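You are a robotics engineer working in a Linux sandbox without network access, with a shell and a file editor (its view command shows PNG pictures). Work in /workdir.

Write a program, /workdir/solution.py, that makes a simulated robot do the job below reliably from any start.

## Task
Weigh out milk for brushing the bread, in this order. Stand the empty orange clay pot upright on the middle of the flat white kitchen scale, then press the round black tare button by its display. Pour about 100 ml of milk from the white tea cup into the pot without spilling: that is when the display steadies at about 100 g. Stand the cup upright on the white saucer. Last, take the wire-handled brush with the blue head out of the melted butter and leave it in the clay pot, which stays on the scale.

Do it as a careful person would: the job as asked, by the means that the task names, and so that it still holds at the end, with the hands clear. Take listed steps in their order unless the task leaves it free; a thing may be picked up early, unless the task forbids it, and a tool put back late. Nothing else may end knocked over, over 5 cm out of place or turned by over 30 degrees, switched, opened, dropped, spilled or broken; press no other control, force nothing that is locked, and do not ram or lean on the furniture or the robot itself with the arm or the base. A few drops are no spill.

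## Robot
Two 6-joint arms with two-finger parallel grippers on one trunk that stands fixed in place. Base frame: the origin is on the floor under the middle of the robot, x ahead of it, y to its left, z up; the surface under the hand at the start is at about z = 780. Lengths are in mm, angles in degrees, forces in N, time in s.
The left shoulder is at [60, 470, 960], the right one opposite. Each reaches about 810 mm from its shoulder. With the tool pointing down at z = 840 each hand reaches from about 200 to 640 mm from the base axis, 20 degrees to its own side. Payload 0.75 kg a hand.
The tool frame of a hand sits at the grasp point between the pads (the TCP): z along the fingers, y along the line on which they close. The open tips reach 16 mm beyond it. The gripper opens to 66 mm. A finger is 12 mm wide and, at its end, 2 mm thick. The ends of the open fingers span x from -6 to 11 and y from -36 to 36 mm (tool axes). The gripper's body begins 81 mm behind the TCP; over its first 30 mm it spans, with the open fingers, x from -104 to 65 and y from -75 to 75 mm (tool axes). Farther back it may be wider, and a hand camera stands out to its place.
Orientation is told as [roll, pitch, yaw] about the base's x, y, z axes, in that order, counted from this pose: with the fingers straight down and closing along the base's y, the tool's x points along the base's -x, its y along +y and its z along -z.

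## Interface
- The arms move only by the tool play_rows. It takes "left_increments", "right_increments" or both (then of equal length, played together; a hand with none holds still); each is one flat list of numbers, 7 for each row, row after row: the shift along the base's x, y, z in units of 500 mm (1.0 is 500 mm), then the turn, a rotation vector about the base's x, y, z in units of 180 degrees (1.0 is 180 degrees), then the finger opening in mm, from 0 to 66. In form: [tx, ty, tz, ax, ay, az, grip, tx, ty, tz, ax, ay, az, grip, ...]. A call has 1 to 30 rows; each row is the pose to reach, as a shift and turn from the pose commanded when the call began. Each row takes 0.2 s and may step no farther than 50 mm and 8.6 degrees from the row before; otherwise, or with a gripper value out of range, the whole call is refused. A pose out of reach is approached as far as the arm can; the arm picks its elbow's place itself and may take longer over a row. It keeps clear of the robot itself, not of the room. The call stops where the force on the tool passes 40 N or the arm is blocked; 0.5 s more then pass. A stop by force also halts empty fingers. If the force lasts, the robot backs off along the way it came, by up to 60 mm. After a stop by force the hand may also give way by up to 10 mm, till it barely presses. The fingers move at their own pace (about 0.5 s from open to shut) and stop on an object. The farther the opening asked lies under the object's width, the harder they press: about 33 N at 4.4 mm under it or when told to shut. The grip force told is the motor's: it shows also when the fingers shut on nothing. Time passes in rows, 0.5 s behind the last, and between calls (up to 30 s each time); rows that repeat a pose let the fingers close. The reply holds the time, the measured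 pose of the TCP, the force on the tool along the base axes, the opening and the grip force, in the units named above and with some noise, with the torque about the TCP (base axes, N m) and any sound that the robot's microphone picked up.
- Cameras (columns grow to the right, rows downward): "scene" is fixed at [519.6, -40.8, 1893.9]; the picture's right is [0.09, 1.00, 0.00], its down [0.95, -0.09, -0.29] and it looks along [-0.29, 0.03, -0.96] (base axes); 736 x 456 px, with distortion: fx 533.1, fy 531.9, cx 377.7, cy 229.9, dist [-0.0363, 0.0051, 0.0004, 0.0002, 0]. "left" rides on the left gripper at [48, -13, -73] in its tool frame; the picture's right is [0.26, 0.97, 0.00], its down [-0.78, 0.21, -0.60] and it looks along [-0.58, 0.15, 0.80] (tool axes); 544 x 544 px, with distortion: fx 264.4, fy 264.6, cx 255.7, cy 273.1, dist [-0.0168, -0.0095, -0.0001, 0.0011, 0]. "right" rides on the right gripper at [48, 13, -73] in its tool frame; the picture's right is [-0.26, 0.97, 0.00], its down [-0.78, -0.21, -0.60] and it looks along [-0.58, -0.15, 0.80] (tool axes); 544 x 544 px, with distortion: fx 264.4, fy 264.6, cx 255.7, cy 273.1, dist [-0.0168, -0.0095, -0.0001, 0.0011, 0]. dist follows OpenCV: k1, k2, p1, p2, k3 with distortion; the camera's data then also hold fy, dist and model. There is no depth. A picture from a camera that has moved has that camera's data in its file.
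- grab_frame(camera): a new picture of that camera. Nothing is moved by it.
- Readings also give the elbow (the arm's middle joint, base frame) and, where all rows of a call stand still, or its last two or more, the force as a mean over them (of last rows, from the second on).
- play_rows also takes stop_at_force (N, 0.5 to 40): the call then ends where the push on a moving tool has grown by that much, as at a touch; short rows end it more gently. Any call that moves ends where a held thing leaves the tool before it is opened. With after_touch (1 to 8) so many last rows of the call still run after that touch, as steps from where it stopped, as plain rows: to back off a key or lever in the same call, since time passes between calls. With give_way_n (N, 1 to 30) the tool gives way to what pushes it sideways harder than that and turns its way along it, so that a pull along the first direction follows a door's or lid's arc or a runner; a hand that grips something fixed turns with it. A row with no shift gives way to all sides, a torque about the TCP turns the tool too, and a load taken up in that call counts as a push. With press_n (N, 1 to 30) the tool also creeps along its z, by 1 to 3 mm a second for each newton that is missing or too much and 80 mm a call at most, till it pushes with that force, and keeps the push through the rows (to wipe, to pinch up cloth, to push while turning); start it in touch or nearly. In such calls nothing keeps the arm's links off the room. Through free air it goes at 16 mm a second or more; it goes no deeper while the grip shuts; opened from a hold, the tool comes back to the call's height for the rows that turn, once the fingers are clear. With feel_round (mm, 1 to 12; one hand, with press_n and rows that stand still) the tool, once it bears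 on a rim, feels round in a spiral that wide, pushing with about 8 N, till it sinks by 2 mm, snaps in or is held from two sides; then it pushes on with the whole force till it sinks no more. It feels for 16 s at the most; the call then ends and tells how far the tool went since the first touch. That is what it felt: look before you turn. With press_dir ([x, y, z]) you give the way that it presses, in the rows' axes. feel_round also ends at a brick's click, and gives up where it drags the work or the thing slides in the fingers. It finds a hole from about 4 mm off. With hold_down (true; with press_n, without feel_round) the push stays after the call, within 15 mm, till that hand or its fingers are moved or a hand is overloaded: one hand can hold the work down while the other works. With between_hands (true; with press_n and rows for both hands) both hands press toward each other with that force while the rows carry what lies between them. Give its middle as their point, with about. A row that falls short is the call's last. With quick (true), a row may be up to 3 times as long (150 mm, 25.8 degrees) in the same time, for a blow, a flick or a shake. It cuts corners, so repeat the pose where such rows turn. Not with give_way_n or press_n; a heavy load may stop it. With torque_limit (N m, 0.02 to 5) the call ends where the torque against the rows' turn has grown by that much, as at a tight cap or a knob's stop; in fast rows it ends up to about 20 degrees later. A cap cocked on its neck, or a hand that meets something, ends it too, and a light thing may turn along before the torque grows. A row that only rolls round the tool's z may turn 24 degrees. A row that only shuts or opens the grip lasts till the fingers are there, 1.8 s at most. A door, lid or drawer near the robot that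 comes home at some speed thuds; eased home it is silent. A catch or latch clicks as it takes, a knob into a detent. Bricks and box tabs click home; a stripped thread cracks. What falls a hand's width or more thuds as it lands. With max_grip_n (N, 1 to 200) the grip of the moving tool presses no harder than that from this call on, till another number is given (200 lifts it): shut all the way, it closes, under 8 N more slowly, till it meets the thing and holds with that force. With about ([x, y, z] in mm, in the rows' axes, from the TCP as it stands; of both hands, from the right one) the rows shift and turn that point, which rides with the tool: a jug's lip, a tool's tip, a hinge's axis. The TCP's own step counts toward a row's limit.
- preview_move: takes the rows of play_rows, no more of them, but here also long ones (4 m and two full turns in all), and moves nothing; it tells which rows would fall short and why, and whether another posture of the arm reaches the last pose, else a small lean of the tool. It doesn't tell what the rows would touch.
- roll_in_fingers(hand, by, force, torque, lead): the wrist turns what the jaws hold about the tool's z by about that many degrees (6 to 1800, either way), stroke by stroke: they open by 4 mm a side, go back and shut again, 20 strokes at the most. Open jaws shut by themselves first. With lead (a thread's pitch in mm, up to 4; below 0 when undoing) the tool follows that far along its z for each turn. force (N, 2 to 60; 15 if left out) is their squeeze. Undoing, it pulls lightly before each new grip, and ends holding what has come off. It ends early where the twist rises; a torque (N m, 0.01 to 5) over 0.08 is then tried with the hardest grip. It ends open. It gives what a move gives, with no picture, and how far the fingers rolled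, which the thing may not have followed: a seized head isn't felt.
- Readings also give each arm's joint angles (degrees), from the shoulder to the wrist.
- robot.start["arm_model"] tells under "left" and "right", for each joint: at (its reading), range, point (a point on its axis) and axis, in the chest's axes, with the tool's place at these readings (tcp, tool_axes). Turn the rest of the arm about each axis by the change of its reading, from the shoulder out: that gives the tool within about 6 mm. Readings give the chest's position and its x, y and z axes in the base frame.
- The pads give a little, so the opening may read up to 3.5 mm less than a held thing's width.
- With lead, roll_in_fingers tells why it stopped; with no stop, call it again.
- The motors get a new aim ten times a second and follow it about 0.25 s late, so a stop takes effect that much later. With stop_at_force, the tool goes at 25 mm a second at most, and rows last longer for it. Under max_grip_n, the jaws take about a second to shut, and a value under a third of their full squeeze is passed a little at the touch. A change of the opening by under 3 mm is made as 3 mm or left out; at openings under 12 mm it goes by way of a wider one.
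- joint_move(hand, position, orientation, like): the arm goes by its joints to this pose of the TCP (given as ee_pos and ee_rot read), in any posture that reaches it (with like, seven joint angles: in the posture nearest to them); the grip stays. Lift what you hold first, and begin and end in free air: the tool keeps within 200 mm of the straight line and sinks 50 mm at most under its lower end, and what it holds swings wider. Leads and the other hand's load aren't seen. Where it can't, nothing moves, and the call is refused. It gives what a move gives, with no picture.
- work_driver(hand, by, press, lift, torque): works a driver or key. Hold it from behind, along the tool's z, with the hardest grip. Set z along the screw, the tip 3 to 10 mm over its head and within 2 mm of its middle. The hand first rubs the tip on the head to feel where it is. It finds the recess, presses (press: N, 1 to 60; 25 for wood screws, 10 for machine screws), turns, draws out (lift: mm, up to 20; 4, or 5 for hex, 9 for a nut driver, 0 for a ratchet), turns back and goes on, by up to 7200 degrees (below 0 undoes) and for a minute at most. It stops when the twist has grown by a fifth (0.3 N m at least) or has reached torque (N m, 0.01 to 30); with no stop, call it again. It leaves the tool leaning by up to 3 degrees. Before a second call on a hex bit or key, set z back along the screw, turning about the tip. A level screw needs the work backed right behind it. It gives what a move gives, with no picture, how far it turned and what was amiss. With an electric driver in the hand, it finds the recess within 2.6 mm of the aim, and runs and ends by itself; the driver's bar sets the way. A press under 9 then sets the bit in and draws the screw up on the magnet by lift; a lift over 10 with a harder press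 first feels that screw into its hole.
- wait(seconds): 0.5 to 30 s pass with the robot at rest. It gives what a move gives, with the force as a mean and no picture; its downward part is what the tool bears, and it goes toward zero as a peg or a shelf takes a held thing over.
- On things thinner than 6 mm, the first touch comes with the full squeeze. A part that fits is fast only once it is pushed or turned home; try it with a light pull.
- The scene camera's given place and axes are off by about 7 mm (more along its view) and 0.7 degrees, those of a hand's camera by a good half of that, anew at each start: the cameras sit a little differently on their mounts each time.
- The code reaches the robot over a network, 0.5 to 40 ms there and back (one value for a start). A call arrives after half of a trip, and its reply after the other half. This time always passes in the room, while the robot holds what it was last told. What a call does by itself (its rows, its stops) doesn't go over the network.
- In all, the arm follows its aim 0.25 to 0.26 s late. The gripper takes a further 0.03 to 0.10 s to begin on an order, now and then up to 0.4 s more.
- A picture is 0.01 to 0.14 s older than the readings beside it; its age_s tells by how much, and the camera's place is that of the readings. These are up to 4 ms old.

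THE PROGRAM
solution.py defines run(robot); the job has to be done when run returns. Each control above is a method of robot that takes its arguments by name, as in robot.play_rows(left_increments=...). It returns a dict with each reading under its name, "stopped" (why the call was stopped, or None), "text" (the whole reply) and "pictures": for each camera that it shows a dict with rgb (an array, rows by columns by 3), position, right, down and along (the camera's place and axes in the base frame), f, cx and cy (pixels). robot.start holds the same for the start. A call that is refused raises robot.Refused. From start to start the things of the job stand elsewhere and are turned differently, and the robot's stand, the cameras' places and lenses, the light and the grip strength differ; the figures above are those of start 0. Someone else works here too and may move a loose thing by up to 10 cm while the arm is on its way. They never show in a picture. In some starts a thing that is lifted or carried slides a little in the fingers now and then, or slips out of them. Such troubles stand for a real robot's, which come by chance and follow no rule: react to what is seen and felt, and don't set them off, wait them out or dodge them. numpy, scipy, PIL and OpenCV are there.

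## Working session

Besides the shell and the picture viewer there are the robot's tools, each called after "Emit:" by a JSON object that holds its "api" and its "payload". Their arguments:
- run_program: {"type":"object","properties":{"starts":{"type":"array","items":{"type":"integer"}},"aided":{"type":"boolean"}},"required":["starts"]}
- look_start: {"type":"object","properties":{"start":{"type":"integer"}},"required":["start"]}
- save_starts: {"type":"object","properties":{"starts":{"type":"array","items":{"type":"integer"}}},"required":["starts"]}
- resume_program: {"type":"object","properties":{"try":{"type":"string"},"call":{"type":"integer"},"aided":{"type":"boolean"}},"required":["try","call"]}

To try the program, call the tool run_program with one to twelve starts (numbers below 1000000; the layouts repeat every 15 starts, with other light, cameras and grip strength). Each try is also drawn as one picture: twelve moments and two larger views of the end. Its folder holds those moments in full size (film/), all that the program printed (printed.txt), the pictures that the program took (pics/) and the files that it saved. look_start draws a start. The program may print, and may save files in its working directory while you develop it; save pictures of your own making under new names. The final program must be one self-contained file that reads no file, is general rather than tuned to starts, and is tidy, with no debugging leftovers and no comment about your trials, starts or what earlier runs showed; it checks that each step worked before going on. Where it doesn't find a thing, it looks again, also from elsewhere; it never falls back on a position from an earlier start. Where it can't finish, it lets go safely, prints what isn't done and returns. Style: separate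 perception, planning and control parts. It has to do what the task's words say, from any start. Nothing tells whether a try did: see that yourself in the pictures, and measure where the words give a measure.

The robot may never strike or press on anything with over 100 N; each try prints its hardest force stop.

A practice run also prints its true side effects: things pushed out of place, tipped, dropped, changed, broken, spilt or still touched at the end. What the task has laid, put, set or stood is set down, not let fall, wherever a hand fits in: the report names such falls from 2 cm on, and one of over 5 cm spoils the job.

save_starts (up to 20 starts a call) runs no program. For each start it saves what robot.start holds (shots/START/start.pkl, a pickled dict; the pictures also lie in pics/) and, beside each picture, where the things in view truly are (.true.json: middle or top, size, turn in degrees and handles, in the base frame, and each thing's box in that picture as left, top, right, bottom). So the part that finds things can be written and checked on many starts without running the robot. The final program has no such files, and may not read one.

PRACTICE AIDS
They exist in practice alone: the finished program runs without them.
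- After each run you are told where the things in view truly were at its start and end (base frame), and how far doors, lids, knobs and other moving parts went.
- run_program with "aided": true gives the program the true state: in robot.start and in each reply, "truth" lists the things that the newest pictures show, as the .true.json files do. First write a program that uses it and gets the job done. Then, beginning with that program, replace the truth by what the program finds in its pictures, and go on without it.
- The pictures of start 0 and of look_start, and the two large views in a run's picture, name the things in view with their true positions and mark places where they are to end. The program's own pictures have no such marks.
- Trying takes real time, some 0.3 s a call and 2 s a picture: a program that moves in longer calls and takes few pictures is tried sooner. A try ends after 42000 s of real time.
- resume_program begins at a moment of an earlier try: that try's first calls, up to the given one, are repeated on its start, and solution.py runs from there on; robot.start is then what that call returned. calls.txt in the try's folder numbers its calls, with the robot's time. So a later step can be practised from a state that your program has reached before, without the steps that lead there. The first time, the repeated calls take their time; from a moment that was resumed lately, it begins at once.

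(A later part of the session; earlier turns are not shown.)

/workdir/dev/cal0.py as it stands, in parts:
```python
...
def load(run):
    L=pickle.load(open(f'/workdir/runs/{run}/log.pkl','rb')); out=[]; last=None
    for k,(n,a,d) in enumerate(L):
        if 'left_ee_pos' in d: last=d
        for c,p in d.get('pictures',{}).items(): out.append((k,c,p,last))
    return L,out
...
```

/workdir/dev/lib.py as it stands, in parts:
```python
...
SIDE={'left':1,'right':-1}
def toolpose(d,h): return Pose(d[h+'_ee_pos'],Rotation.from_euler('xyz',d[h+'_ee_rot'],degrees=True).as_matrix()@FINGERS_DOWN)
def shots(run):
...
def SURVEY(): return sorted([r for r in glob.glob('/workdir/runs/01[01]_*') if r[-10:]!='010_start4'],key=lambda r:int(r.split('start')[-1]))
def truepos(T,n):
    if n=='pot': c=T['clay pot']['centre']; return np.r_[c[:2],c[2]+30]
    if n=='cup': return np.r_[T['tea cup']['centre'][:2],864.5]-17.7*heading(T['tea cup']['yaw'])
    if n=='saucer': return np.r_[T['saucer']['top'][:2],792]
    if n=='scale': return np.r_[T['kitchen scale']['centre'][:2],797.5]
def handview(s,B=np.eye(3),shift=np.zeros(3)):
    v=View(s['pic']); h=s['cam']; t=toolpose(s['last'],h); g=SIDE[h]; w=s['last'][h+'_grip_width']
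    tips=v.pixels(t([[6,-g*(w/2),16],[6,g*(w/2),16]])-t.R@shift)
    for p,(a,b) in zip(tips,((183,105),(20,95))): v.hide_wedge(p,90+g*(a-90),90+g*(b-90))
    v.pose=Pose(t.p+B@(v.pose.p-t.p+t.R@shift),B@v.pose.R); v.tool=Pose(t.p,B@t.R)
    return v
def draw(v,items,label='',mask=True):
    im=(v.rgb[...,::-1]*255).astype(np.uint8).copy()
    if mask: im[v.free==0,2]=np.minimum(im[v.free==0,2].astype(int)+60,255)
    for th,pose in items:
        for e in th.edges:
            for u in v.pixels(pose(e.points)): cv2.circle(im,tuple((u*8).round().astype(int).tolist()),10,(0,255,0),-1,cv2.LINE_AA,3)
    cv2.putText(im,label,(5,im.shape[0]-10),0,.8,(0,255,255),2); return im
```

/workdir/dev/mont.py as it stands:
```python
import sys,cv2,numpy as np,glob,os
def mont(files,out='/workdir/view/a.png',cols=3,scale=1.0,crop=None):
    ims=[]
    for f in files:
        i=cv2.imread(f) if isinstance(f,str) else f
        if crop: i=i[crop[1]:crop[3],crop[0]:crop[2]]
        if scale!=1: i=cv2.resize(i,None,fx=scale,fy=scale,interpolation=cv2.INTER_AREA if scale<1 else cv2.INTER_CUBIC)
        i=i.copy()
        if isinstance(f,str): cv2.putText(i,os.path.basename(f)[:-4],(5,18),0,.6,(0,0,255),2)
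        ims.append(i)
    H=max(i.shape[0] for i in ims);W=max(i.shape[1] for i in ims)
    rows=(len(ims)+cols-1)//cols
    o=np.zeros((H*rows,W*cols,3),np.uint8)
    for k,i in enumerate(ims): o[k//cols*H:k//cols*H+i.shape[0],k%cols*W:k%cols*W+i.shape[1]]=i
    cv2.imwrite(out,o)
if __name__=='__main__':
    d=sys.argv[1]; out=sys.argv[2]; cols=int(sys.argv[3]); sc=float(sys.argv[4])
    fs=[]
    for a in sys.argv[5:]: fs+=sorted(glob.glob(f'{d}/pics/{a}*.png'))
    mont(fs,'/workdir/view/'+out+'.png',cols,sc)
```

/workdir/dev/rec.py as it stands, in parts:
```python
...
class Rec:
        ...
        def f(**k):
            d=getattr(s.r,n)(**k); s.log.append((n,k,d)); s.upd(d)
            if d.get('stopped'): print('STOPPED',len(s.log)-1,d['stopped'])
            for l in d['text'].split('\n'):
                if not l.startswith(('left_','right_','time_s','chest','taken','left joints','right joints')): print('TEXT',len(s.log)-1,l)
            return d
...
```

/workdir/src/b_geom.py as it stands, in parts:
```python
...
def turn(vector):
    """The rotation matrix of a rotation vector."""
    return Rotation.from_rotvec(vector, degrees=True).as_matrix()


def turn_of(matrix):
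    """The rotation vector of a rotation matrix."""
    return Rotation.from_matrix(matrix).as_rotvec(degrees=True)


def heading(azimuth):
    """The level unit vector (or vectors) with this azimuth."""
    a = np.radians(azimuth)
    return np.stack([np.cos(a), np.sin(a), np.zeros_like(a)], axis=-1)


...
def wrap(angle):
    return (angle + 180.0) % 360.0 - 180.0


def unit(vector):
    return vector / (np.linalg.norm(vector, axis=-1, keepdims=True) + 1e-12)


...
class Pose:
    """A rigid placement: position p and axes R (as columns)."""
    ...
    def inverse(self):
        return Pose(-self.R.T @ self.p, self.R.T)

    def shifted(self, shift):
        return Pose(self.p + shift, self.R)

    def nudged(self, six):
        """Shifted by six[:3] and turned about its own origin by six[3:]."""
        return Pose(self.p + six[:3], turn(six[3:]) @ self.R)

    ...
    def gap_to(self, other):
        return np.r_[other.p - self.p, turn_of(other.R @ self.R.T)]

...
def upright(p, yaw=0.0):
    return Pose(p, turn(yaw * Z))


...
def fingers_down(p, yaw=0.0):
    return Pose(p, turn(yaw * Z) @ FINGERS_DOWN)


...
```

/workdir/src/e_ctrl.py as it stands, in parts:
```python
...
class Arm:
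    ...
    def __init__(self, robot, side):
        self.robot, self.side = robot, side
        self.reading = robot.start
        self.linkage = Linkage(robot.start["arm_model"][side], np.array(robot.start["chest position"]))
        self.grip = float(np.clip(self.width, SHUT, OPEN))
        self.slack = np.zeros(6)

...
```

```bash
cd /workdir; cp -r src src_old; cat > src/a_head.py <<'E'
"""Weigh out 100 g of milk into the clay pot and leave the basting brush in it.

Parts: geometry, perception, planning, control and the job itself.
Lengths are in mm, angles in degrees, weights in g, times in s.
"""
from dataclasses import dataclass
from itertools import product

import cv2
import numpy as np
from scipy import ndimage
from scipy.spatial.transform import Rotation
E
cat > src/c_perc.py <<'E'


# =============================================================================
# Perception
# =============================================================================

TABLE = 780.0

# Each cue maps a picture to a value that is high on one kind of surface.
CUES = {
    "white": lambda r, g, b: np.minimum(np.minimum(r, g), b),
    "dark": lambda r, g, b: 1.0 - r,
    "orange": lambda r, g, b: 1.5 * (r - b),
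    "blue": lambda r, g, b: b - r,
}


class View:
    """A picture with its lens, its place, and the part that the fingers leave free."""

    def __init__(self, picture):
        self.rgb = cv2.GaussianBlur(picture["rgb"].astype(np.float32) / 255.0, (0, 0), 0.7)
        self.focal = np.array([picture["f"], picture["fy"]])
        self.centre = np.array([picture["cx"], picture["cy"]])
        self.distortion = np.array(picture["dist"], float)
        axes = np.array([picture["right"], picture["down"], picture["along"]]).T
        self.pose = Pose(picture["position"], Rotation.from_matrix(axes).as_matrix())
        self.free = np.pad(np.ones(np.array(self.rgb.shape[:2]) - 4, np.uint8), 2)
        self.cues = {}

    def pixels(self, points):
        local = self.pose.inverse()(points)
        x, y = np.moveaxis(np.clip(local[..., :2] / np.maximum(local[..., 2:], 1e-3), -1.8, 1.8), -1, 0)
        k1, k2, p1, p2, k3 = self.distortion
        rr = np.minimum(x * x + y * y, 2.8)
        gain = 1 + rr * (k1 + rr * (k2 + rr * k3))
        bent = [x * gain + 2 * p1 * x * y + p2 * (rr + 2 * x * x),
                y * gain + 2 * p2 * x * y + p1 * (rr + 2 * y * y)]
        return np.stack(bent, axis=-1) * self.focal + self.centre

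    def ray(self, pixel):
        bent = ((pixel - self.centre) / self.focal).reshape(1, 1, 2)
        return self.pose.R @ unit(np.append(cv2.undistortPoints(bent, np.eye(3), self.distortion), 1.0))

    def sample(self, cue, pixels):
        """The cue's value at the pixels, and whether each of them can be seen."""
        if cue not in self.cues:
            self.cues[cue] = CUES[cue](*np.moveaxis(self.rgb, -1, 0))
        at = [pixels[..., 1], pixels[..., 0]]
        return (ndimage.map_coordinates(self.cues[cue], at, order=1, mode="nearest"),
                ndimage.map_coordinates(self.free, at, order=0) > 0)


# --- The hand's own fingers ---------------------------------------------------

def fingertips(width, side):
    """The two fingertip corners that the hand's camera sees, the nearer first, in the tool frame."""
    return np.array([[6.0, -side * width / 2, 16.0], [6.0, side * width / 2, 16.0]])


def finger_wedges(side):
    """For each finger, the two directions in the picture between which it runs from its tip."""
    return 90.0 + side * np.array([[93.0, 15.0], [-70.0, 5.0]])


def hide_fingers(view, tips, side):
    for apex, (first, last) in zip(view.pixels(tips), finger_wedges(side)):
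        wedge = np.vstack([apex, apex + 1000 * heading(np.linspace(first, last, 4))[:, :2]])
        corners = [wedge.round().astype(np.int32)]
        cv2.fillPoly(view.free, corners, 0)
        cv2.polylines(view.free, corners, True, 0, 16)


def camera_place(view, tips, side):
    """Where the camera truly is, from its dark fingertips seen against white; or None."""
    patch = grid(np.zeros(3), (40, 40, 0), 1.0)[:, :2].reshape(81, 81, 2)
    normal, moment = np.zeros((3, 3)), np.zeros(3)
    for tip, wedge in zip(tips, finger_wedges(side)):
        pixels = view.pixels(tip) + patch
        value, _ = view.sample("white", pixels)
        low, high = np.percentile(value, [2, 80])
        labels, count = ndimage.label(value < 0.6 * low + 0.4 * high)
        if high - low < 0.2 or count == 0:
            return None
        finger = pixels[labels == 1 + np.bincount(labels.ravel())[1:].argmax()]
        apex = finger[np.argsort(finger @ heading(wedge.mean())[:2])[:4]].mean(axis=0)
        across = np.eye(3) - np.outer(view.ray(apex), view.ray(apex))
        normal, moment = normal + across, moment + across @ tip
    place = np.linalg.solve(normal, moment)
    return place if np.linalg.norm(place - view.pose.p) < 16.0 else None


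# --- What the things look like ------------------------------------------------

@dataclass
class Edge:
    """Points of an outline, level in a thing's frame, with the directions in which a cue falls."""
    cue: str
    points: np.ndarray
    outward: np.ndarray


def circle(cue, radius, count, centre=(0.0, 0.0, 0.0), sign=1.0):
    rays = heading(np.arange(count) * 360.0 / count)
    return Edge(cue, centre + radius * rays, sign * rays)


def lines(cue, ends, step, z=0.0):
    """Straight edges, each given by its two ends; the cue is high on their left."""
    points, outward = [], []
    for a, b in np.dstack([ends, np.full((len(ends), 2), z)]):
        count = max(int(np.linalg.norm(b - a) / step), 1)
        points += [a + (b - a) * (k + 0.5) / count for k in range(count)]
        outward += [np.cross(unit(b - a), Z)] * count
    return Edge(cue, np.array(points), np.array(outward))


def rectangle(cue, centre, half, cut, step):
    """The edge of a rectangle, without the last `cut` mm at each corner."""
    a, b = half
    sides = np.array([[(a, cut - b), (a, b - cut)], [(a - cut, b), (cut - a, b)]])
    return lines(cue, np.vstack([sides, -sides]) + centre[:2], step, centre[2])


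def wire(cue, half_way, thickness, step):
    """Both sides of a wire that runs along the corners and back along their mirror image."""
    corners = np.vstack([half_way, np.array(half_way)[-2::-1] * (1, -1)])
    middle = lines(cue, np.stack([corners[:-1], corners[1:]], axis=1), step)
    outward = np.vstack([middle.outward, -middle.outward])
    return Edge(cue, np.tile(middle.points, (2, 1)) + thickness / 2 * outward, outward)


def attitudes(yaws, slopes=(0.0,)):
    return np.array([turn(yaw * Z) @ turn(-slope * Y) for yaw, slope in product(yaws, slopes)])


@dataclass
class Thing:
    """What a thing looks like, about an origin that is `height` above the surface under it."""
    name: str
    height: float
    edges: list
    colour: tuple           # a cue, its least value, and the radii round the origin that have it
    grain: float            # the step of the coarse search
    turns: np.ndarray       # the attitudes in which it may be found
    play: tuple             # how far a coarse attitude may be off, about each axis


POT_RADIUS, CUP_RADIUS = 60.3, 44.2
PAN = np.array([0.0, 18.0, 0.0])
BUTTON = np.array([54.8, -86.0, 2.7])
DISPLAY, DISPLAY_HALF = np.array([0.0, -86.0, 2.3]), (29.9, 11.9)
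ROUND = (attitudes([0.0]), (0.7, 0.7, 0.01))

POT = Thing("pot", 62.0, [circle("orange", POT_RADIUS, 60)], ("orange", 0.4, [52.0, 56.0]), 4.0, *ROUND)
CUP = Thing("cup", 84.5, [circle("white", CUP_RADIUS, 60)], ("white", 0.35, [20.0, 36.0]), 3.0, *ROUND)
SAUCER = Thing("saucer", 12.0, [circle("white", 70.3, 60)], ("white", 0.45, [25.0, 58.0]), 4.0, *ROUND)
HANDLE = Thing("cup's handle", CUP.height,
               [lines("white", [[(54, -4.5), (74, -4.5)], [(74, 4.5), (54, 4.5)]], 2.0, z=-35.0)],
               CUP.colour, 4.0, attitudes(range(0, 360, 3)), ROUND[1])
SCALE = Thing("scale", 17.5,
              [rectangle("white", np.zeros(3), (85.0, 110.0), 20.0, 9.0),
               rectangle("dark", DISPLAY, DISPLAY_HALF, 2.0, 8.0), circle("dark", 9.0, 10, BUTTON)],
              ("white", 0.4, [40.0, 72.0]), 6.0, attitudes(range(0, 360, 6)), (0.7, 0.7, 8.0))
BRUSH = Thing("brush", 27.0,
              [lines("blue", [[(-12, -17), (12, -17)], [(14.5, -15), (14.5, 15)], [(12, 17), (-12, 17)]], 2.5),
               wire("white", [(18, 5), (93.5, 4.2), (100.5, 8), (108.5, 7.5), (113.5, 0)], 2.6, 5.0)],
              ("blue", 0.15, [6.0, 12.0]), 2.5, attitudes(range(0, 360, 3), range(0, 49, 12)), (5.0, 6.0, 4.0))


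# --- Finding them ---------------------------------------------------------------

def grid(centre, half, step):
    axes = [np.arange(-(h // s), h // s + 1) * s for h, s in zip(half, np.broadcast_to(step, 3))]
    return centre + np.stack(np.meshgrid(*axes), axis=-1).reshape(-1, 3)


def has_colour(view, thing, places):
    cue, least, radii = thing.colour
    points = np.vstack([circle(cue, radius, 7).points for radius in radii])
    value, free = view.sample(cue, view.pixels(places[:, None] + points))
    return (((value > least) & free).sum(axis=1) >= 0.8 * free.sum(axis=1)) & (free.mean(axis=1) > 0.2)


def likeness(view, thing, places, turns):
    """For each place with its attitude, how much the picture looks like the thing there, up to 1."""
    total = seen = 0.0
    for edge in thing.edges:
        sides = np.stack([edge.points + s * thing.grain * edge.outward for s in (-0.8, 0.8)])
        points = places[:, None, None] + sides @ turns.transpose(0, 2, 1)[:, None]
        value, free = view.sample(edge.cue, view.pixels(points))
        free = free.all(axis=1)
        total = total + (np.tanh((value[:, 0] - value[:, 1]) / 0.12) * free).sum(axis=1)
        seen = seen + free.sum(axis=1)
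    return total / (0.7 * seen + 0.3 * sum(len(edge.points) for edge in thing.edges))


def likely_poses(view, thing, places, turns, count=3):
    """The best few matches among the places with their attitudes that differ from one another."""
    scores = [score for k in range(0, len(places), 1000)
              for score in likeness(view, thing, places[k:k + 1000], turns[k:k + 1000])]
    best = []
    for k in np.argsort(scores)[::-1][:200]:
        pose = Pose(places[k], turns[k])
        if len(best) < count and all(np.abs(pose.gap_to(other)).max() > 3 * thing.grain for other in best):
            best.append(pose)
    return best


def trace(view, edge, pose, reach):
    """Looks across the edge, up to `reach` mm away, for where the picture has it."""
    pixels = view.pixels(pose(edge.points))
    along = unit(view.pixels(pose(edge.points + np.cross(Z, edge.outward))) - pixels)
    out = view.pixels(pose(edge.points + edge.outward)) - pixels
    across = out - along * (out * along).sum(axis=1, keepdims=True)
    span = np.maximum(reach * np.linalg.norm(across, axis=1), 2.0)[:, None]
    across, shares = unit(across), np.linspace(-1.0, 1.0, 33)
    probes = pixels[:, None] + (span * shares)[..., None] * across[:, None]
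    inner, free = view.sample(edge.cue, probes - across[:, None])
    outer, _ = view.sample(edge.cue, probes + across[:, None])
    fall = inner - outer
    peaks = np.pad((fall[:, 1:-1] >= fall[:, :-2]) & (fall[:, 1:-1] > fall[:, 2:]), ((0, 0), (1, 1)))
    merit = peaks * (fall > 0.035) * np.sqrt(np.abs(fall)) * np.exp(-shares ** 2)
    best, rows = merit.argmax(axis=1), np.arange(len(pixels))
    seen = free[:, 16]
    return probes[rows, best], across, seen, seen & free[rows, best] & (merit[rows, best] > 0)


@dataclass
class Sighting:
    pose: Pose
    match: float            # the share of the visible outline that the picture confirms
    visible: float          # the share of the outline that is in view


def fit(view, thing, guess, doubt, pivot=None):
    """Fits the outline to the picture; doubt is how far each shift and turn of the pivot may be off."""
    pivot = pivot or guess
    local = pivot.inverse() @ guess
    points = np.vstack([edge.points for edge in thing.edges])
    stiffness, change = np.diag(1.0 / np.array(doubt) ** 2), np.zeros(6)

    def pose(six):
        return pivot @ Pose().nudged(six) @ local

    for reach in np.array([2.0, 1.4, 1.0, 0.6, 0.4]) * thing.grain:
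        traces = [trace(view, edge, pose(change), reach) for edge in thing.edges]
        hits, across, seen, found = (np.concatenate(part) for part in zip(*traces))

        def miss(six):
            return ((view.pixels(pose(six)(points)) - hits) * across).sum(axis=1)

        for _ in range(3):
            misses = miss(change)
            slope = np.array([miss(change + 0.01 * step) - misses for step in np.eye(6)]).T / 0.01
            spread = max(1.5 * np.median(np.abs(misses[found])), 0.4) if found.any() else 1.0
            weighted = slope.T * (found / (spread ** 2 + misses ** 2))
            change -= np.linalg.solve(weighted @ slope + stiffness, weighted @ misses + stiffness @ change)
    tolerance = 1.0 + 0.5 * view.focal[0] / np.linalg.norm(guess(points) - view.pose.p, axis=1)
    confirmed = found & (np.abs(miss(change)) < tolerance)
    return Sighting(pose(change), confirmed.sum() / max(seen.sum(), 1), seen.mean())


def best_fit(view, thing, places, turns, doubt, pivot=None):
    """The pose of the thing near one of the places with their attitudes, or None if it isn't there."""
    fits = [fit(view, thing, pose, doubt, pivot) for pose in likely_poses(view, thing, places, turns)]
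    fits = [one for one in fits if one.match > 0.6 and one.match * one.visible > 0.15]
    return max(fits, key=lambda one: one.match * (0.5 + one.visible)).pose if fits else None


def search(view, thing, centre, half, turns=None, play=None):
    """Looks for the thing in a box, at the places that have its colour."""
    turns = thing.turns if turns is None else turns
    places = grid(centre, half, (thing.grain, thing.grain, 10.0))
    places = places[has_colour(view, thing, places)]
    return best_fit(view, thing, np.repeat(places, len(turns), axis=0), np.tile(turns, (len(places), 1, 1)),
                    (30.0, 30.0, 6.0 + half[2] / 3, *(play or thing.play)))


def track(view, thing, pose, reach=16.0, play=None):
    """Looks for the thing close to where it is thought to be."""
    places = grid(pose.p, (reach, reach, 10.0), (thing.grain / 1.5, thing.grain / 1.5, 5.0))
    found = best_fit(view, thing, places, np.tile(pose.R, (len(places), 1, 1)),
                     (10.0, 10.0, 6.0, *(play or thing.play)))
    return found if found and np.abs(found.p - pose.p).max() < reach + 6.0 else None


def track_held(view, thing, tool, pose):
    """Looks for a thing that may have slid or swung between the fingers."""
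    local = tool.inverse() @ pose
    poses = [tool @ Pose([x, 0.0, z], turn(swing * Y)) @ local
             for x, z, swing in product(range(-9, 10, 3), range(-6, 22, 3), range(-18, 19, 3))]
    return best_fit(view, thing, np.array([p.p for p in poses]), np.array([p.R for p in poses]),
                    (4.0, 1.0, 4.0, 3.0, 4.0, 3.0), tool)


def with_handle(view, cup):
    """The cup's pose with x toward its handle, or None if the handle can't be made out."""
    scores = likeness(view, HANDLE, np.tile(cup.p, (len(HANDLE.turns), 1)), HANDLE.turns)
    return Pose(cup.p, HANDLE.turns[scores.argmax()]) if scores.max() > 0.6 else None


# --- Reading the display ----------------------------------------------------------

# The pen strokes of the display's type, in hundredths of its size.
STROKES = {
    "0": "24,4 16,9 11,22 11,49 16,61 28,65 39,61 44,49 44,23 39,9 30,4 24,4",
    "1": "12,56 30,65 30,6 | 11,5 48,5",
    "2": "11,55 18,63 32,64 41,60 44,49 40,39 16,18 9,5 46,6",
    "3": "11,55 19,63 34,64 43,57 42,44 26,34 43,28 46,15 38,5 18,5 9,15",
    "4": "40,4 40,64 31,61 6,20 50,19",
    "5": "43,64 13,64 12,35 31,41 43,35 46,18 38,6 20,5 10,14",
    "6": "43,58 35,64 20,63 11,49 12,18 19,6 32,4 43,9 46,24 42,36 32,39 10,33",
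    "7": "10,64 46,64 29,31 24,20 22,4",
    "8": "21,34 11,50 15,62 30,65 43,59 43,44 22,34 10,26 12,9 28,3 43,8 47,23 34,38",
    "9": "12,12 22,4 37,7 45,23 44,53 37,62 25,65 14,60 10,48 13,34 22,29 41,33",
    "g": "47,48 46,-7 38,-15 23,-16 13,-10 | 47,43 25,48 14,45 10,28 14,9 23,5 47,11",
    "-": "9,26 24,26",
}
ADVANCES = {"g": 61.1, "-": 33.3, " ": 27.8, **dict.fromkeys("0123456789", 55.6)}


class DisplayReader:
    """Reads the scale by comparing its display with a drawing of every weight."""

    WEIGHTS = np.arange(-9, 600)
    SPOTS = grid(np.zeros(3), (28.0, 10.0, 0.0), 1.0)

    def __init__(self):
        ink = np.array([self.drawn(f"{weight} g") for weight in self.WEIGHTS])
        x, y, _ = (self.SPOTS / np.append(DISPLAY_HALF, 1.0)).T
        self.shading = np.linalg.qr(np.c_[x ** 0, x, y, x * x, x ** 30, y ** 16])[0]
        self.drawings = [self.contrast(ndimage.gaussian_filter(ink, (0, 0.6 * blur, blur)).reshape(len(ink), -1))
                         for blur in (0.7, 1.1, 1.6)]

    @staticmethod
    def drawn(text):
        """The ink of the text at each spot. The pen is a quarter wider than high."""
        length = sum(ADVANCES[letter] for letter in text)
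        size = min(0.215, 51.4 / length)
        canvas, start = np.zeros((21 * 10, 57 * 8), np.uint8), -length / 2
        for letter in text:
            for stroke in STROKES[letter].split("|") if letter in STROKES else ():
                corners = np.array([corner.split(",") for corner in stroke.split()], float) + (start, -24.0)
                corners = (corners * size + (28.5, 10.5)) * (8, 10) - 0.5
                cv2.polylines(canvas, [corners.round().astype(np.int32)], False, 255, round(100 * size))
            start += ADVANCES[letter]
        return cv2.resize(canvas, (57, 21), interpolation=cv2.INTER_AREA).astype(float)

    def contrast(self, patches):
        return unit(patches - patches @ self.shading @ self.shading.T)

    def read(self, view, scale):
        """The weight shown, or None if it isn't clear."""
        shifts = grid(DISPLAY, (1.5, 1.0, 0.0), 0.5)
        patches, free = view.sample("dark", view.pixels(scale(shifts[:, None] + self.SPOTS)))
        patches = self.contrast(patches)
        scores = np.max([(drawings @ patches.T).max(axis=1) for drawings in self.drawings], axis=0)
        second, best = np.sort(scores)[-2:]
        clear = free.all() and best > 0.85 and 1.0 - second > 1.15 * (1.0 - best)
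        return int(self.WEIGHTS[scores.argmax()]) if clear else None
E
cd dev; python - <<'E'
s=open('lib.py').read()
a=s.index('def handview'); b=s.index('def draw')
s=s[:a]+'''def handview(s,B=np.eye(3),shift=np.zeros(3),hide=True):
    v=View(s['pic']); h=s['cam']; t=toolpose(s['last'],h); g=SIDE[h]; w=s['last'][h+'_grip_width']
    v.tool=Pose(t.p,B@t.R); v.pose=v.tool@(t.inverse()@v.pose).shifted(shift); v.tips=v.tool(fingertips(w,g))
    if hide: hide_fingers(v,v.tips,g)
    return v
def truebrush(T):
    b=T['basting brush']; return upright(b['centre'],b['yaw'])@Pose(R=turn(-b['tilt']*Y))@Pose([-40.5,0,0])
'''+s[b:]
s=s.replace("    if n=='scale':","    if n=='brush': return truebrush(T).p\n    if n=='scale':")
open('lib.py','w').write(s)
E
cat > p6.py <<'E'
from lib import *
CAL=pickle.load(open('cal.pkl','rb'))
t=time.time(); RD=DisplayReader(); print('reader',time.time()-t)
def slope(P): return np.degrees(np.arcsin(P.R[2,0]))
for run in SURVEY():
    S=shots(run); line=run[-7:]
    for s in S:
        h=s['cam']; tag=s['tag']; t=time.time()
        if tag=='scene':
            v=View(s['pic'])
            for th in(SCALE,POT,CUP,SAUCER,BRUSH):
                t=time.time(); r=search(v,th,np.array([400,0,780+th.height]),(220,640,0))
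                line+=' |%s '%th.name[:3]+('None' if r is None else '%.0f'%np.linalg.norm(r.p-truepos(s['T'],th.name))+(' y%.0f s%.0f'%(r.yaw,slope(r)) if th is BRUSH else ''))+' %.1fs'%(time.time()-t)
            line+='\n   '
        elif h!='scene':
            B,off=CAL[run,h]; v=handview(s,B)
            if tag=='brush':
                tp=truebrush(s['T']); br=r=search(v,BRUSH,tp.p+off*Z,(130,130,20)); line+=' |brush '+('None' if r is None else '%s'%tp.gap_to(r))+' %.1fs'%(time.time()-t)
            if tag=='brushhover' and br:
                r=track(v,BRUSH,br); line+=' |hover '+('None' if r is None else '%s m%.2f'%(tp.gap_to(r),fit(v,BRUSH,r,[1]*6).match))+' %.1fs'%(time.time()-t)
            if tag=='cup':
                r=search(v,CUP,truepos(s['T'],'cup')+off*Z,(130,130,20)); r=with_handle(v,r); line+=' |handle '+('None' if r is None else '%.0f'%wrap(r.yaw-s['T']['tea cup']['yaw']))
            if tag in('watch','scale','button','cuphover'):
                r=track(v,SCALE,upright(truepos(s['T'],'scale')+off),30,(3,3,3)); line+=' |%s %s'%(tag[:2],r and RD.read(v,r))
    print(line,flush=True)
E
python p6.py
```

```text
reader 0.1403062343597412
_start1 |sca 10 6.0s |pot 14 0.1s |cup 462 0.6s |sau 11 0.2s |bru 12 y44 s38 0.5s
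    |sc 0 |brush [  0.6   3.5  -6.8   0.1  -0.8  -1.0] 1.9s |hover [  2.5   4.5  -3.4   0.6   3.1   0.6] m1.00 0.1s |wa 0 |sc 0 |bu None |handle 1 |cu None
_start2 |sca 16 4.8s |pot 13 0.1s |cup 16 0.6s |sau 17 0.2s |bru 16 y44 s39 0.6s
    |sc 0 |brush [  1.5   0.9  -5.7  -0.7  -3.7  -0.4] 2.0s |hover [  1.6  -2.0  -3.4  -1.6   1.4   1.9] m1.00 0.1s |wa 0 |sc 0 |bu None |handle 0 |cu 0
_start3 |sca 18 4.1s |pot 22 0.1s |cup 20 0.5s |sau 17 0.2s |bru 20 y44 s38 0.5s
    |sc 0 |brush [ -0.0   6.4  -6.6  -0.6  -0.6  -1.6] 1.9s |hover [ -1.2   4.0  -2.7   0.6   3.6   0.7] m1.00 0.1s |wa 0 |sc 0 |bu None |handle -0 |cu None
_start4 |sca 13 1.6s |pot 11 0.1s |cup 11 0.4s |sau 15 0.1s |bru 10 y53 s13 0.9s
    |sc 0 |brush [  0.1   4.1  -1.0  -0.0  -2.5  -1.0] 1.8s |hover [  0.1  -0.7   0.8   0.5   0.5   0.5] m1.00 0.1s |wa 0 |sc 0 |bu None |handle -0 |cu None
_start5 |sca 28 2.7s |pot 27 0.1s |cup 29 0.4s |sau 31 0.2s |bru 25 y40 s3 0.6s
    |sc 0 |brush [ -1.8   5.6  -3.5   0.6  -2.4  -0.7] 5.1s |hover [ -2.3   1.4  -0.9  -0.2   2.3   0.6] m1.00 0.1s |wa 0 |sc 0 |bu None |handle 2 |cu None
_start6 |sca 17 2.4s |pot 19 0.1s |cup 17 0.4s |sau 13 0.2s |bru 19 y45 s37 0.6s
    |sc None |brush [  3.1  -2.3   5.7  -1.8  -4.1  -1.3] 1.9s |hover [  3.0  -3.3   6.8  -1.5   0.6   1.4] m1.00 0.1s |wa 0 |sc 0 |bu None |handle 1 |cu None
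_start7 |sca 8 2.0s |pot 8 0.1s |cup 12 0.4s |sau 6 0.2s |bru 12 y46 s25 0.6s
    |sc 0 |brush [  6.0  -2.8  -8.2  -2.1  -2.2  -1.2] 1.9s |hover [  5.6   1.6  -6.1  -1.2   1.1   1.0] m1.00 0.1s |wa 0 |sc 0 |bu None |handle -1 |cu None
_start8 |sca 11 1.9s |pot 17 0.1s |cup 16 0.4s |sau 15 0.2s |bru 6 y42 s46 0.9s
    |sc 0 |brush [ 13.2  -6.1  -6.4  -4.1  -3.1  -1.7] 2.1s |hover [  9.6   2.6  -4.8  -3.1   0.5   1.5] m1.00 0.1s |wa 0 |sc 0 |bu None |handle 1 |cu 0
_start9 |sca 12 3.3s |pot 6 0.1s |cup 9 0.5s |sau 5 0.2s |bru 2 y44 s38 0.4s
    |sc 0 |brush [  5.8   2.8  -7.5  -4.0   0.2  -3.2] 2.0s |hover [  0.7   3.7  -2.6  -0.9   1.6   0.2] m1.00 0.1s |wa 0 |sc 0 |bu None |handle -0 |cu 0
start10 |sca 18 3.6s |pot 19 0.1s |cup 18 0.5s |sau 17 0.2s |bru 18 y44 s38 0.6s
    |sc 0 |brush [  4.3   4.5   0.2  -1.1  -1.4  -1.3] 1.9s |hover [  1.3   4.3   3.1  -0.1   2.1   1.1] m1.00 0.1s |wa 0 |sc 0 |bu None |handle -2 |cu None
start11 |sca 16 2.0s |pot 22 0.1s |cup 17 0.4s |sau 16 0.2s |bru 16 y44 s34 0.7s
    |sc 0 |brush [  5.6  -0.2  -3.6  -2.7  -1.4  -2.4] 1.6s |hover [  4.7   1.7  -0.3  -0.7   0.9   0.5] m1.00 0.2s |wa 0 |sc 0 |bu None |handle -2 |cu None
start12 |sca 18 4.7s |pot 21 0.1s |cup 17 0.5s |sau 17 0.2s |bru 18 y44 s36 0.7s
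    |sc 0 |brush [  9.9   4.9  -7.4  -1.2  -1.4  -1.9] 1.9s |hover [  2.9   6.2  -5.1  -0.1   0.5   0.2] m0.99 0.1s |wa 0 |sc 0 |bu None |handle -1 |cu None
start13 |sca 16 1.4s |pot 13 0.1s |cup 10 0.4s |sau 18 0.1s |bru 8 y44 s38 0.4s
    |sc 0 |brush [  5.6   0.1  -6.6  -0.5  -3.4   0.2] 1.8s |hover [  2.7   0.3  -4.5  -2.4  -0.5   1.8] m1.00 0.1s |wa 0 |sc 0 |bu None |handle -1 |cu None
start14 |sca 18 2.5s |pot 23 0.1s |cup 22 0.4s |sau 18 0.2s |bru 10 y49 s1 0.5s
    |sc 0 |brush [ -1.2   2.6  -0.3   1.4  -0.7  -0.3] 1.8s |hover [  1.8   1.1   1.3   0.4   1.6  -0.4] m1.00 0.1s |wa 0 |sc 0 |bu None |handle 2 |cu None
```

```bash
cd /workdir/dev; cat > p7.py <<'E'
from lib import *
ims=[]
for run in SURVEY():
    s=shots(run)[0]; v=View(s['pic']); th=CUP
    pl=grid(np.array([400,0,780+th.height]),(220,640,0),3); pl=pl[has_colour(v,th,pl)]
    F=[fit(v,th,p,(30,30,6,.7,.7,.01)) for p in likely_poses(v,th,pl,np.tile(np.eye(3),(len(pl),1,1)),5)]
    print(run[-7:],[('%.0f'%np.linalg.norm(f.pose.p-truepos(s['T'],'cup')),'%.2f'%f.match,'%.2f'%likeness(v,th,f.pose.p[None],np.eye(3)[None])[0],'%.2f'%likeness(v,HANDLE,np.tile(f.pose.p,(120,1)),HANDLE.turns).max()) for f in F])
    if len(ims)<2: ims.append(draw(v,[(th,f.pose) for f in F]))
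mont(ims,cols=2)
E
python p7.py
```

```text
_start1 [('12', '0.98', '0.96', '0.96'), ('462', '1.00', '0.98', '0.41'), ('140', '0.33', '0.36', '0.36'), ('4', '0.45', '0.40', '0.20'), ('291', '0.28', '0.35', '0.43')]
_start2 [('16', '0.98', '0.97', '0.91'), ('163', '0.33', '0.36', '0.35'), ('40', '0.52', '0.39', '0.94'), ('284', '0.28', '0.32', '0.36'), ('172', '0.33', '0.31', '0.41')]
_start3 [('20', '0.98', '0.97', '0.98'), ('154', '0.33', '0.34', '0.33'), ('358', '0.25', '0.36', '0.37'), ('273', '0.25', '0.32', '0.30'), ('192', '0.32', '0.32', '0.44')]
_start4 [('11', '1.00', '0.99', '0.98'), ('537', '1.00', '0.86', '0.34'), ('238', '0.33', '0.39', '0.34'), ('529', '0.53', '0.44', '0.38'), ('184', '0.37', '0.35', '0.72')]
_start5 [('29', '0.97', '0.97', '0.98'), ('459', '0.90', '0.97', '0.41'), ('307', '0.28', '0.37', '0.46'), ('237', '0.28', '0.33', '0.34'), ('15', '0.48', '0.37', '0.57')]
_start6 [('17', '1.00', '0.97', '0.99'), ('553', '1.00', '0.97', '0.42'), ('569', '0.58', '0.50', '0.34'), ('363', '0.50', '0.41', '0.26'), ('11', '0.55', '0.44', '0.46')]
_start7 [('535', '0.95', '0.90', '0.36'), ('12', '0.98', '0.87', '0.94'), ('527', '0.63', '0.56', '0.29'), ('6', '0.55', '0.45', '0.89'), ('265', '0.35', '0.41', '0.35')]
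_start8 [('16', '1.00', '0.96', '0.95'), ('228', '0.32', '0.38', '0.37'), ('228', '0.37', '0.42', '0.35'), ('109', '0.33', '0.36', '0.60'), ('107', '0.37', '0.34', '0.48')]
_start9 [('9', '1.00', '0.97', '0.89'), ('24', '0.57', '0.47', '0.41'), ('857', '0.37', '0.43', '0.52'), ('121', '0.32', '0.37', '0.39'), ('241', '0.30', '0.33', '0.40')]
start10 [('18', '1.00', '0.99', '0.99'), ('109', '0.32', '0.36', '0.30'), ('227', '0.28', '0.32', '0.38'), ('283', '0.48', '0.27', '0.25'), ('122', '0.33', '0.32', '0.49')]
start11 [('17', '1.00', '0.96', '0.89'), ('223', '0.37', '0.44', '0.37'), ('105', '0.37', '0.40', '0.50'), ('221', '0.37', '0.40', '0.41'), ('317', '0.30', '0.39', '0.47')]
start12 [('17', '1.00', '0.99', '0.99'), ('507', '1.00', '0.97', '0.54'), ('224', '0.33', '0.38', '0.40'), ('109', '0.33', '0.40', '0.35'), ('250', '0.32', '0.37', '0.39')]
start13 [('10', '1.00', '0.99', '0.97'), ('332', '0.57', '0.51', '0.28'), ('224', '0.28', '0.34', '0.33'), ('103', '0.33', '0.36', '0.40'), ('239', '0.27', '0.31', '0.38')]
start14 [('22', '1.00', '0.92', '0.90'), ('324', '0.25', '0.36', '0.47'), ('263', '0.30', '0.34', '0.38'), ('268', '0.32', '0.33', '0.37'), ('16', '0.50', '0.44', '0.89')]
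```

View /workdir/view/a.png

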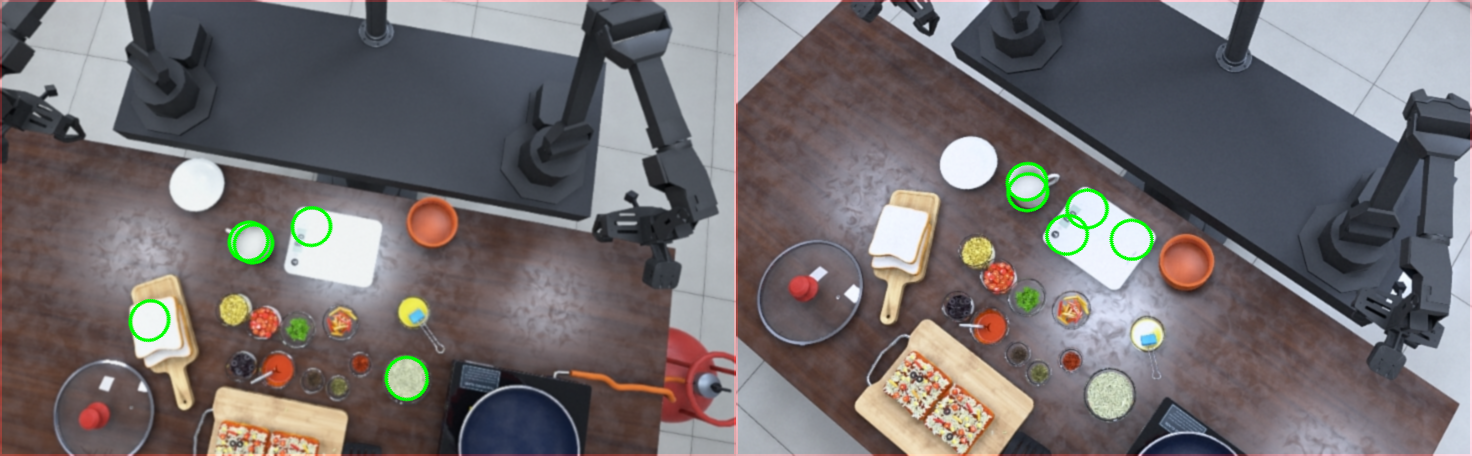

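```bash
cd /workdir/dev; cat > p8.py <<'E'
from lib import *
RD=DisplayReader()
S=shots('/workdir/runs/005_start0'); P=None; out=[]
for s in S:
    if s['cam']=='left' and s['i']>=82:
        v=handview(s); t=time.time()
        if P is None: P=search(v,SCALE,truepos(s['T'],'scale'),(50,50,30),attitudes([-4,0,4]),(5,5,5))
        f=fit(v,SCALE,P,(3,3,3,1,1,1)); P=f.pose; out.append(RD.read(v,P))
print(out,f.match,f.visible,time.time()-t)
ims=[]
HOLD=Pose([0,41,-15],turn(10*Y)@np.diag([1.,-1,-1]))
HP=fingers_down([0,56,-15],0)
for s in S:
    if (s['cam']=='right' and 62<=s['i']<=210) or (s['cam']=='left' and 14<=s['i']<=28):
        th,H=(CUP,HOLD) if s['cam']=='right' else (POT,HP)
        v=handview(s); t=time.time(); r=track_held(v,th,v.tool,v.tool@H.inverse()); T=s['T']['tea cup' if th is CUP else 'clay pot']
        if r: f=fit(v,th,r,[.01]*6); print(s['i'],(H@v.tool.inverse()@r).p,turn_of((H@v.tool.inverse()@r).R),'m%.2f v%.2f'%(f.match,f.visible),'lean %.1f'%r.lean,T.get('tilt'),'%.1fs'%(time.time()-t))
        ims.append(draw(v,[(th,r)] if r else [],str(s['i'])))
S=shots('/workdir/runs/009_start0'); HB=fingers_down([0,0,0],0).inverse()@Pose(R=turn(-36*Y))@Pose([-78.5,0,0])
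for s in S:
    if s['cam']=='left' and s['i'] in range(17,32):
        v=handview(s); HB=v.tool.inverse()@truebrush(s['T']) if s['i']==17 else HB
        r=track_held(v,BRUSH,v.tool,v.tool@HB)
        if r: f=fit(v,BRUSH,r,[.01]*6); print(s['i'],truebrush(s['T']).gap_to(r),'m%.2f v%.2f'%(f.match,f.visible))
        ims.append(draw(v,[(BRUSH,r)] if r else [],str(s['i'])))
mont(ims,cols=6,scale=.55)
E
python p8.py
```

```text
Traceback (most recent call last):
  File "/workdir/dev/p8.py", line 8, in <module>
    f=fit(v,SCALE,P,(3,3,3,1,1,1)); P=f.pose; out.append(RD.read(v,P))
  File "<string>", line 239, in fit
AttributeError: 'NoneType' object has no attribute 'inverse'
```

View /workdir/view/a.png

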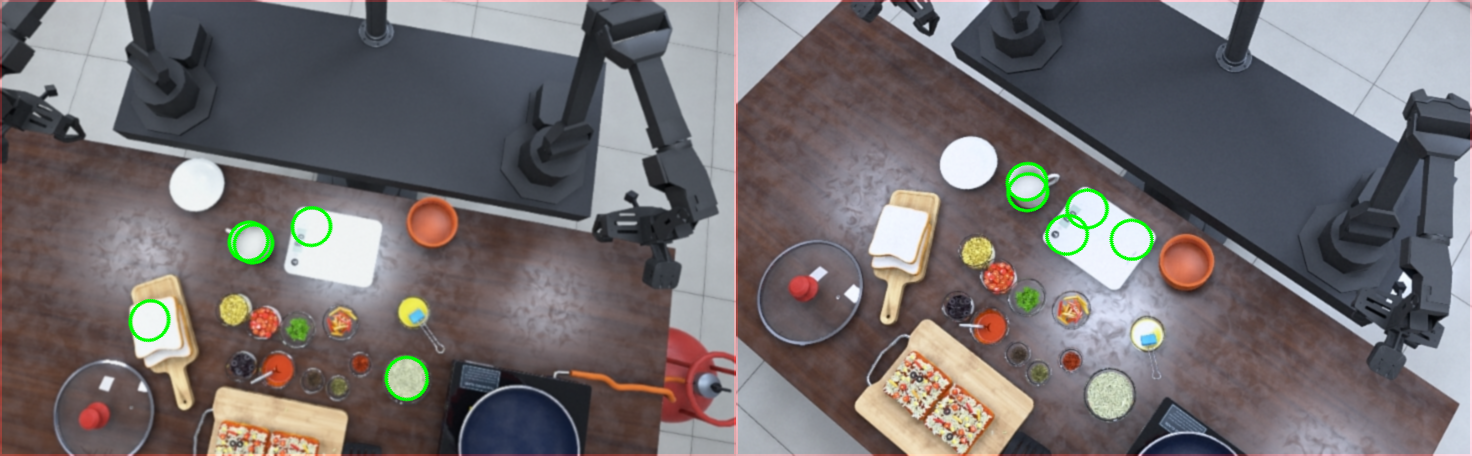

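```bash
cd /workdir; python - <<'E'
s=open('src/c_perc.py').read()
a=s.index('SCALE = Thing('); b=s.index('BRUSH = Thing(')
s=s[:a]+'''CONTROLS = [rectangle("dark", DISPLAY, DISPLAY_HALF, 2.0, 6.0), circle("dark", 9.0, 12, BUTTON)]
SCALE = Thing("scale", 17.5, [rectangle("white", np.zeros(3), (85.0, 110.0), 20.0, 9.0), *CONTROLS],
              ("white", 0.4, [40.0, 72.0]), 6.0, attitudes(range(0, 360, 6)), (0.7, 0.7, 8.0))
PANEL = Thing("scale's display", SCALE.height,
              [lines("white", [[(-85, -30), (-85, -90)], [(-65, -110), (65, -110)], [(85, -90), (85, -50)]], 7.0),
               *CONTROLS], SCALE.colour, 4.5, SCALE.turns, (2.5, 2.5, 2.5))
'''+s[b:]
open('src/c_perc.py','w').write(s)
s=open('dev/p8.py').read()
s=s.replace("search(v,SCALE,truepos(s['T'],'scale'),(50,50,30),attitudes([-4,0,4]),(5,5,5))","track(v,PANEL,upright(truepos(s['T'],'scale')),40)").replace("fit(v,SCALE,P","fit(v,PANEL,P")
open('dev/p8.py','w').write(s)
E
cd dev; python p8.py
```

```text
[0, 0, 0, 0, 0, 0, 0, 0, 0, 0, 0, 0, 0, 0, 0, 0, 0, 0, 0, 0, 6, 9, 12, 19, 19, 24, 26, 29, 33, 35, 37, 40, 43, None, None, None, None, None, None, None, None, None, None, None, None, None, None, None, None, None, None, None, None, None] 0.0 0.0 0.022124052047729492
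62 [  6.8   4.1   3.3] [ -4.2   8.4   2.1] m0.94 v0.27 lean 9.5 0 0.1s
68 [  6.2   1.7  -7.7] [  1.6  -2.8   1.5] m0.94 v0.28 lean 3.6 5 0.1s
72 [  6.1   1.0  -8.2] [ -1.0  -0.8   1.0] m0.72 v0.30 lean 3.6 2 0.1s
79 [  7.4   2.3 -12.3] [  2.9  -2.8   2.2] m0.80 v0.33 lean 33.0 37 0.1s
96 [  7.2   2.5  -7.7] [  2.6   2.6   2.1] m0.89 v0.32 lean 42.5 41 0.1s
127 [  6.8   1.1  -9.8] [  0.3   3.0   1.0] m0.84 v0.32 lean 53.1 52 0.1s
158 [  5.1  -0.6  -6.0] [ -0.3  12.6  -0.6] m0.89 v0.30 lean 72.4 62 0.1s
189 [  3.9  -0.7 -15.2] [ -1.0  -1.2  -0.4] m0.89 v0.32 lean 69.0 72 0.1s
198 [  6.4   1.0 -10.0] [  0.3   1.9   0.8] m0.79 v0.32 lean 1.6 1 0.1s
204 [  6.7   2.6  -7.6] [  2.0   1.3   2.1] m0.95 v0.32 lean 2.4 1 0.1s
17 [  0.0  -5.9   5.8 -12.2   8.1   0.5] m0.65 v0.68
23 [ -0.3  -5.8   7.5 -12.3   7.9  -0.7] m0.80 v0.69
25 [ -0.4  -6.2   7.7 -12.4   7.9  -1.1] m0.76 v0.67
31 [ -3.3   4.4   6.7  -6.2  -6.1  -2.4] m0.67 v0.69<string>:49: RuntimeWarning: overflow encountered in matmul
<string>:52: RuntimeWarning: invalid value encountered in matmul
```

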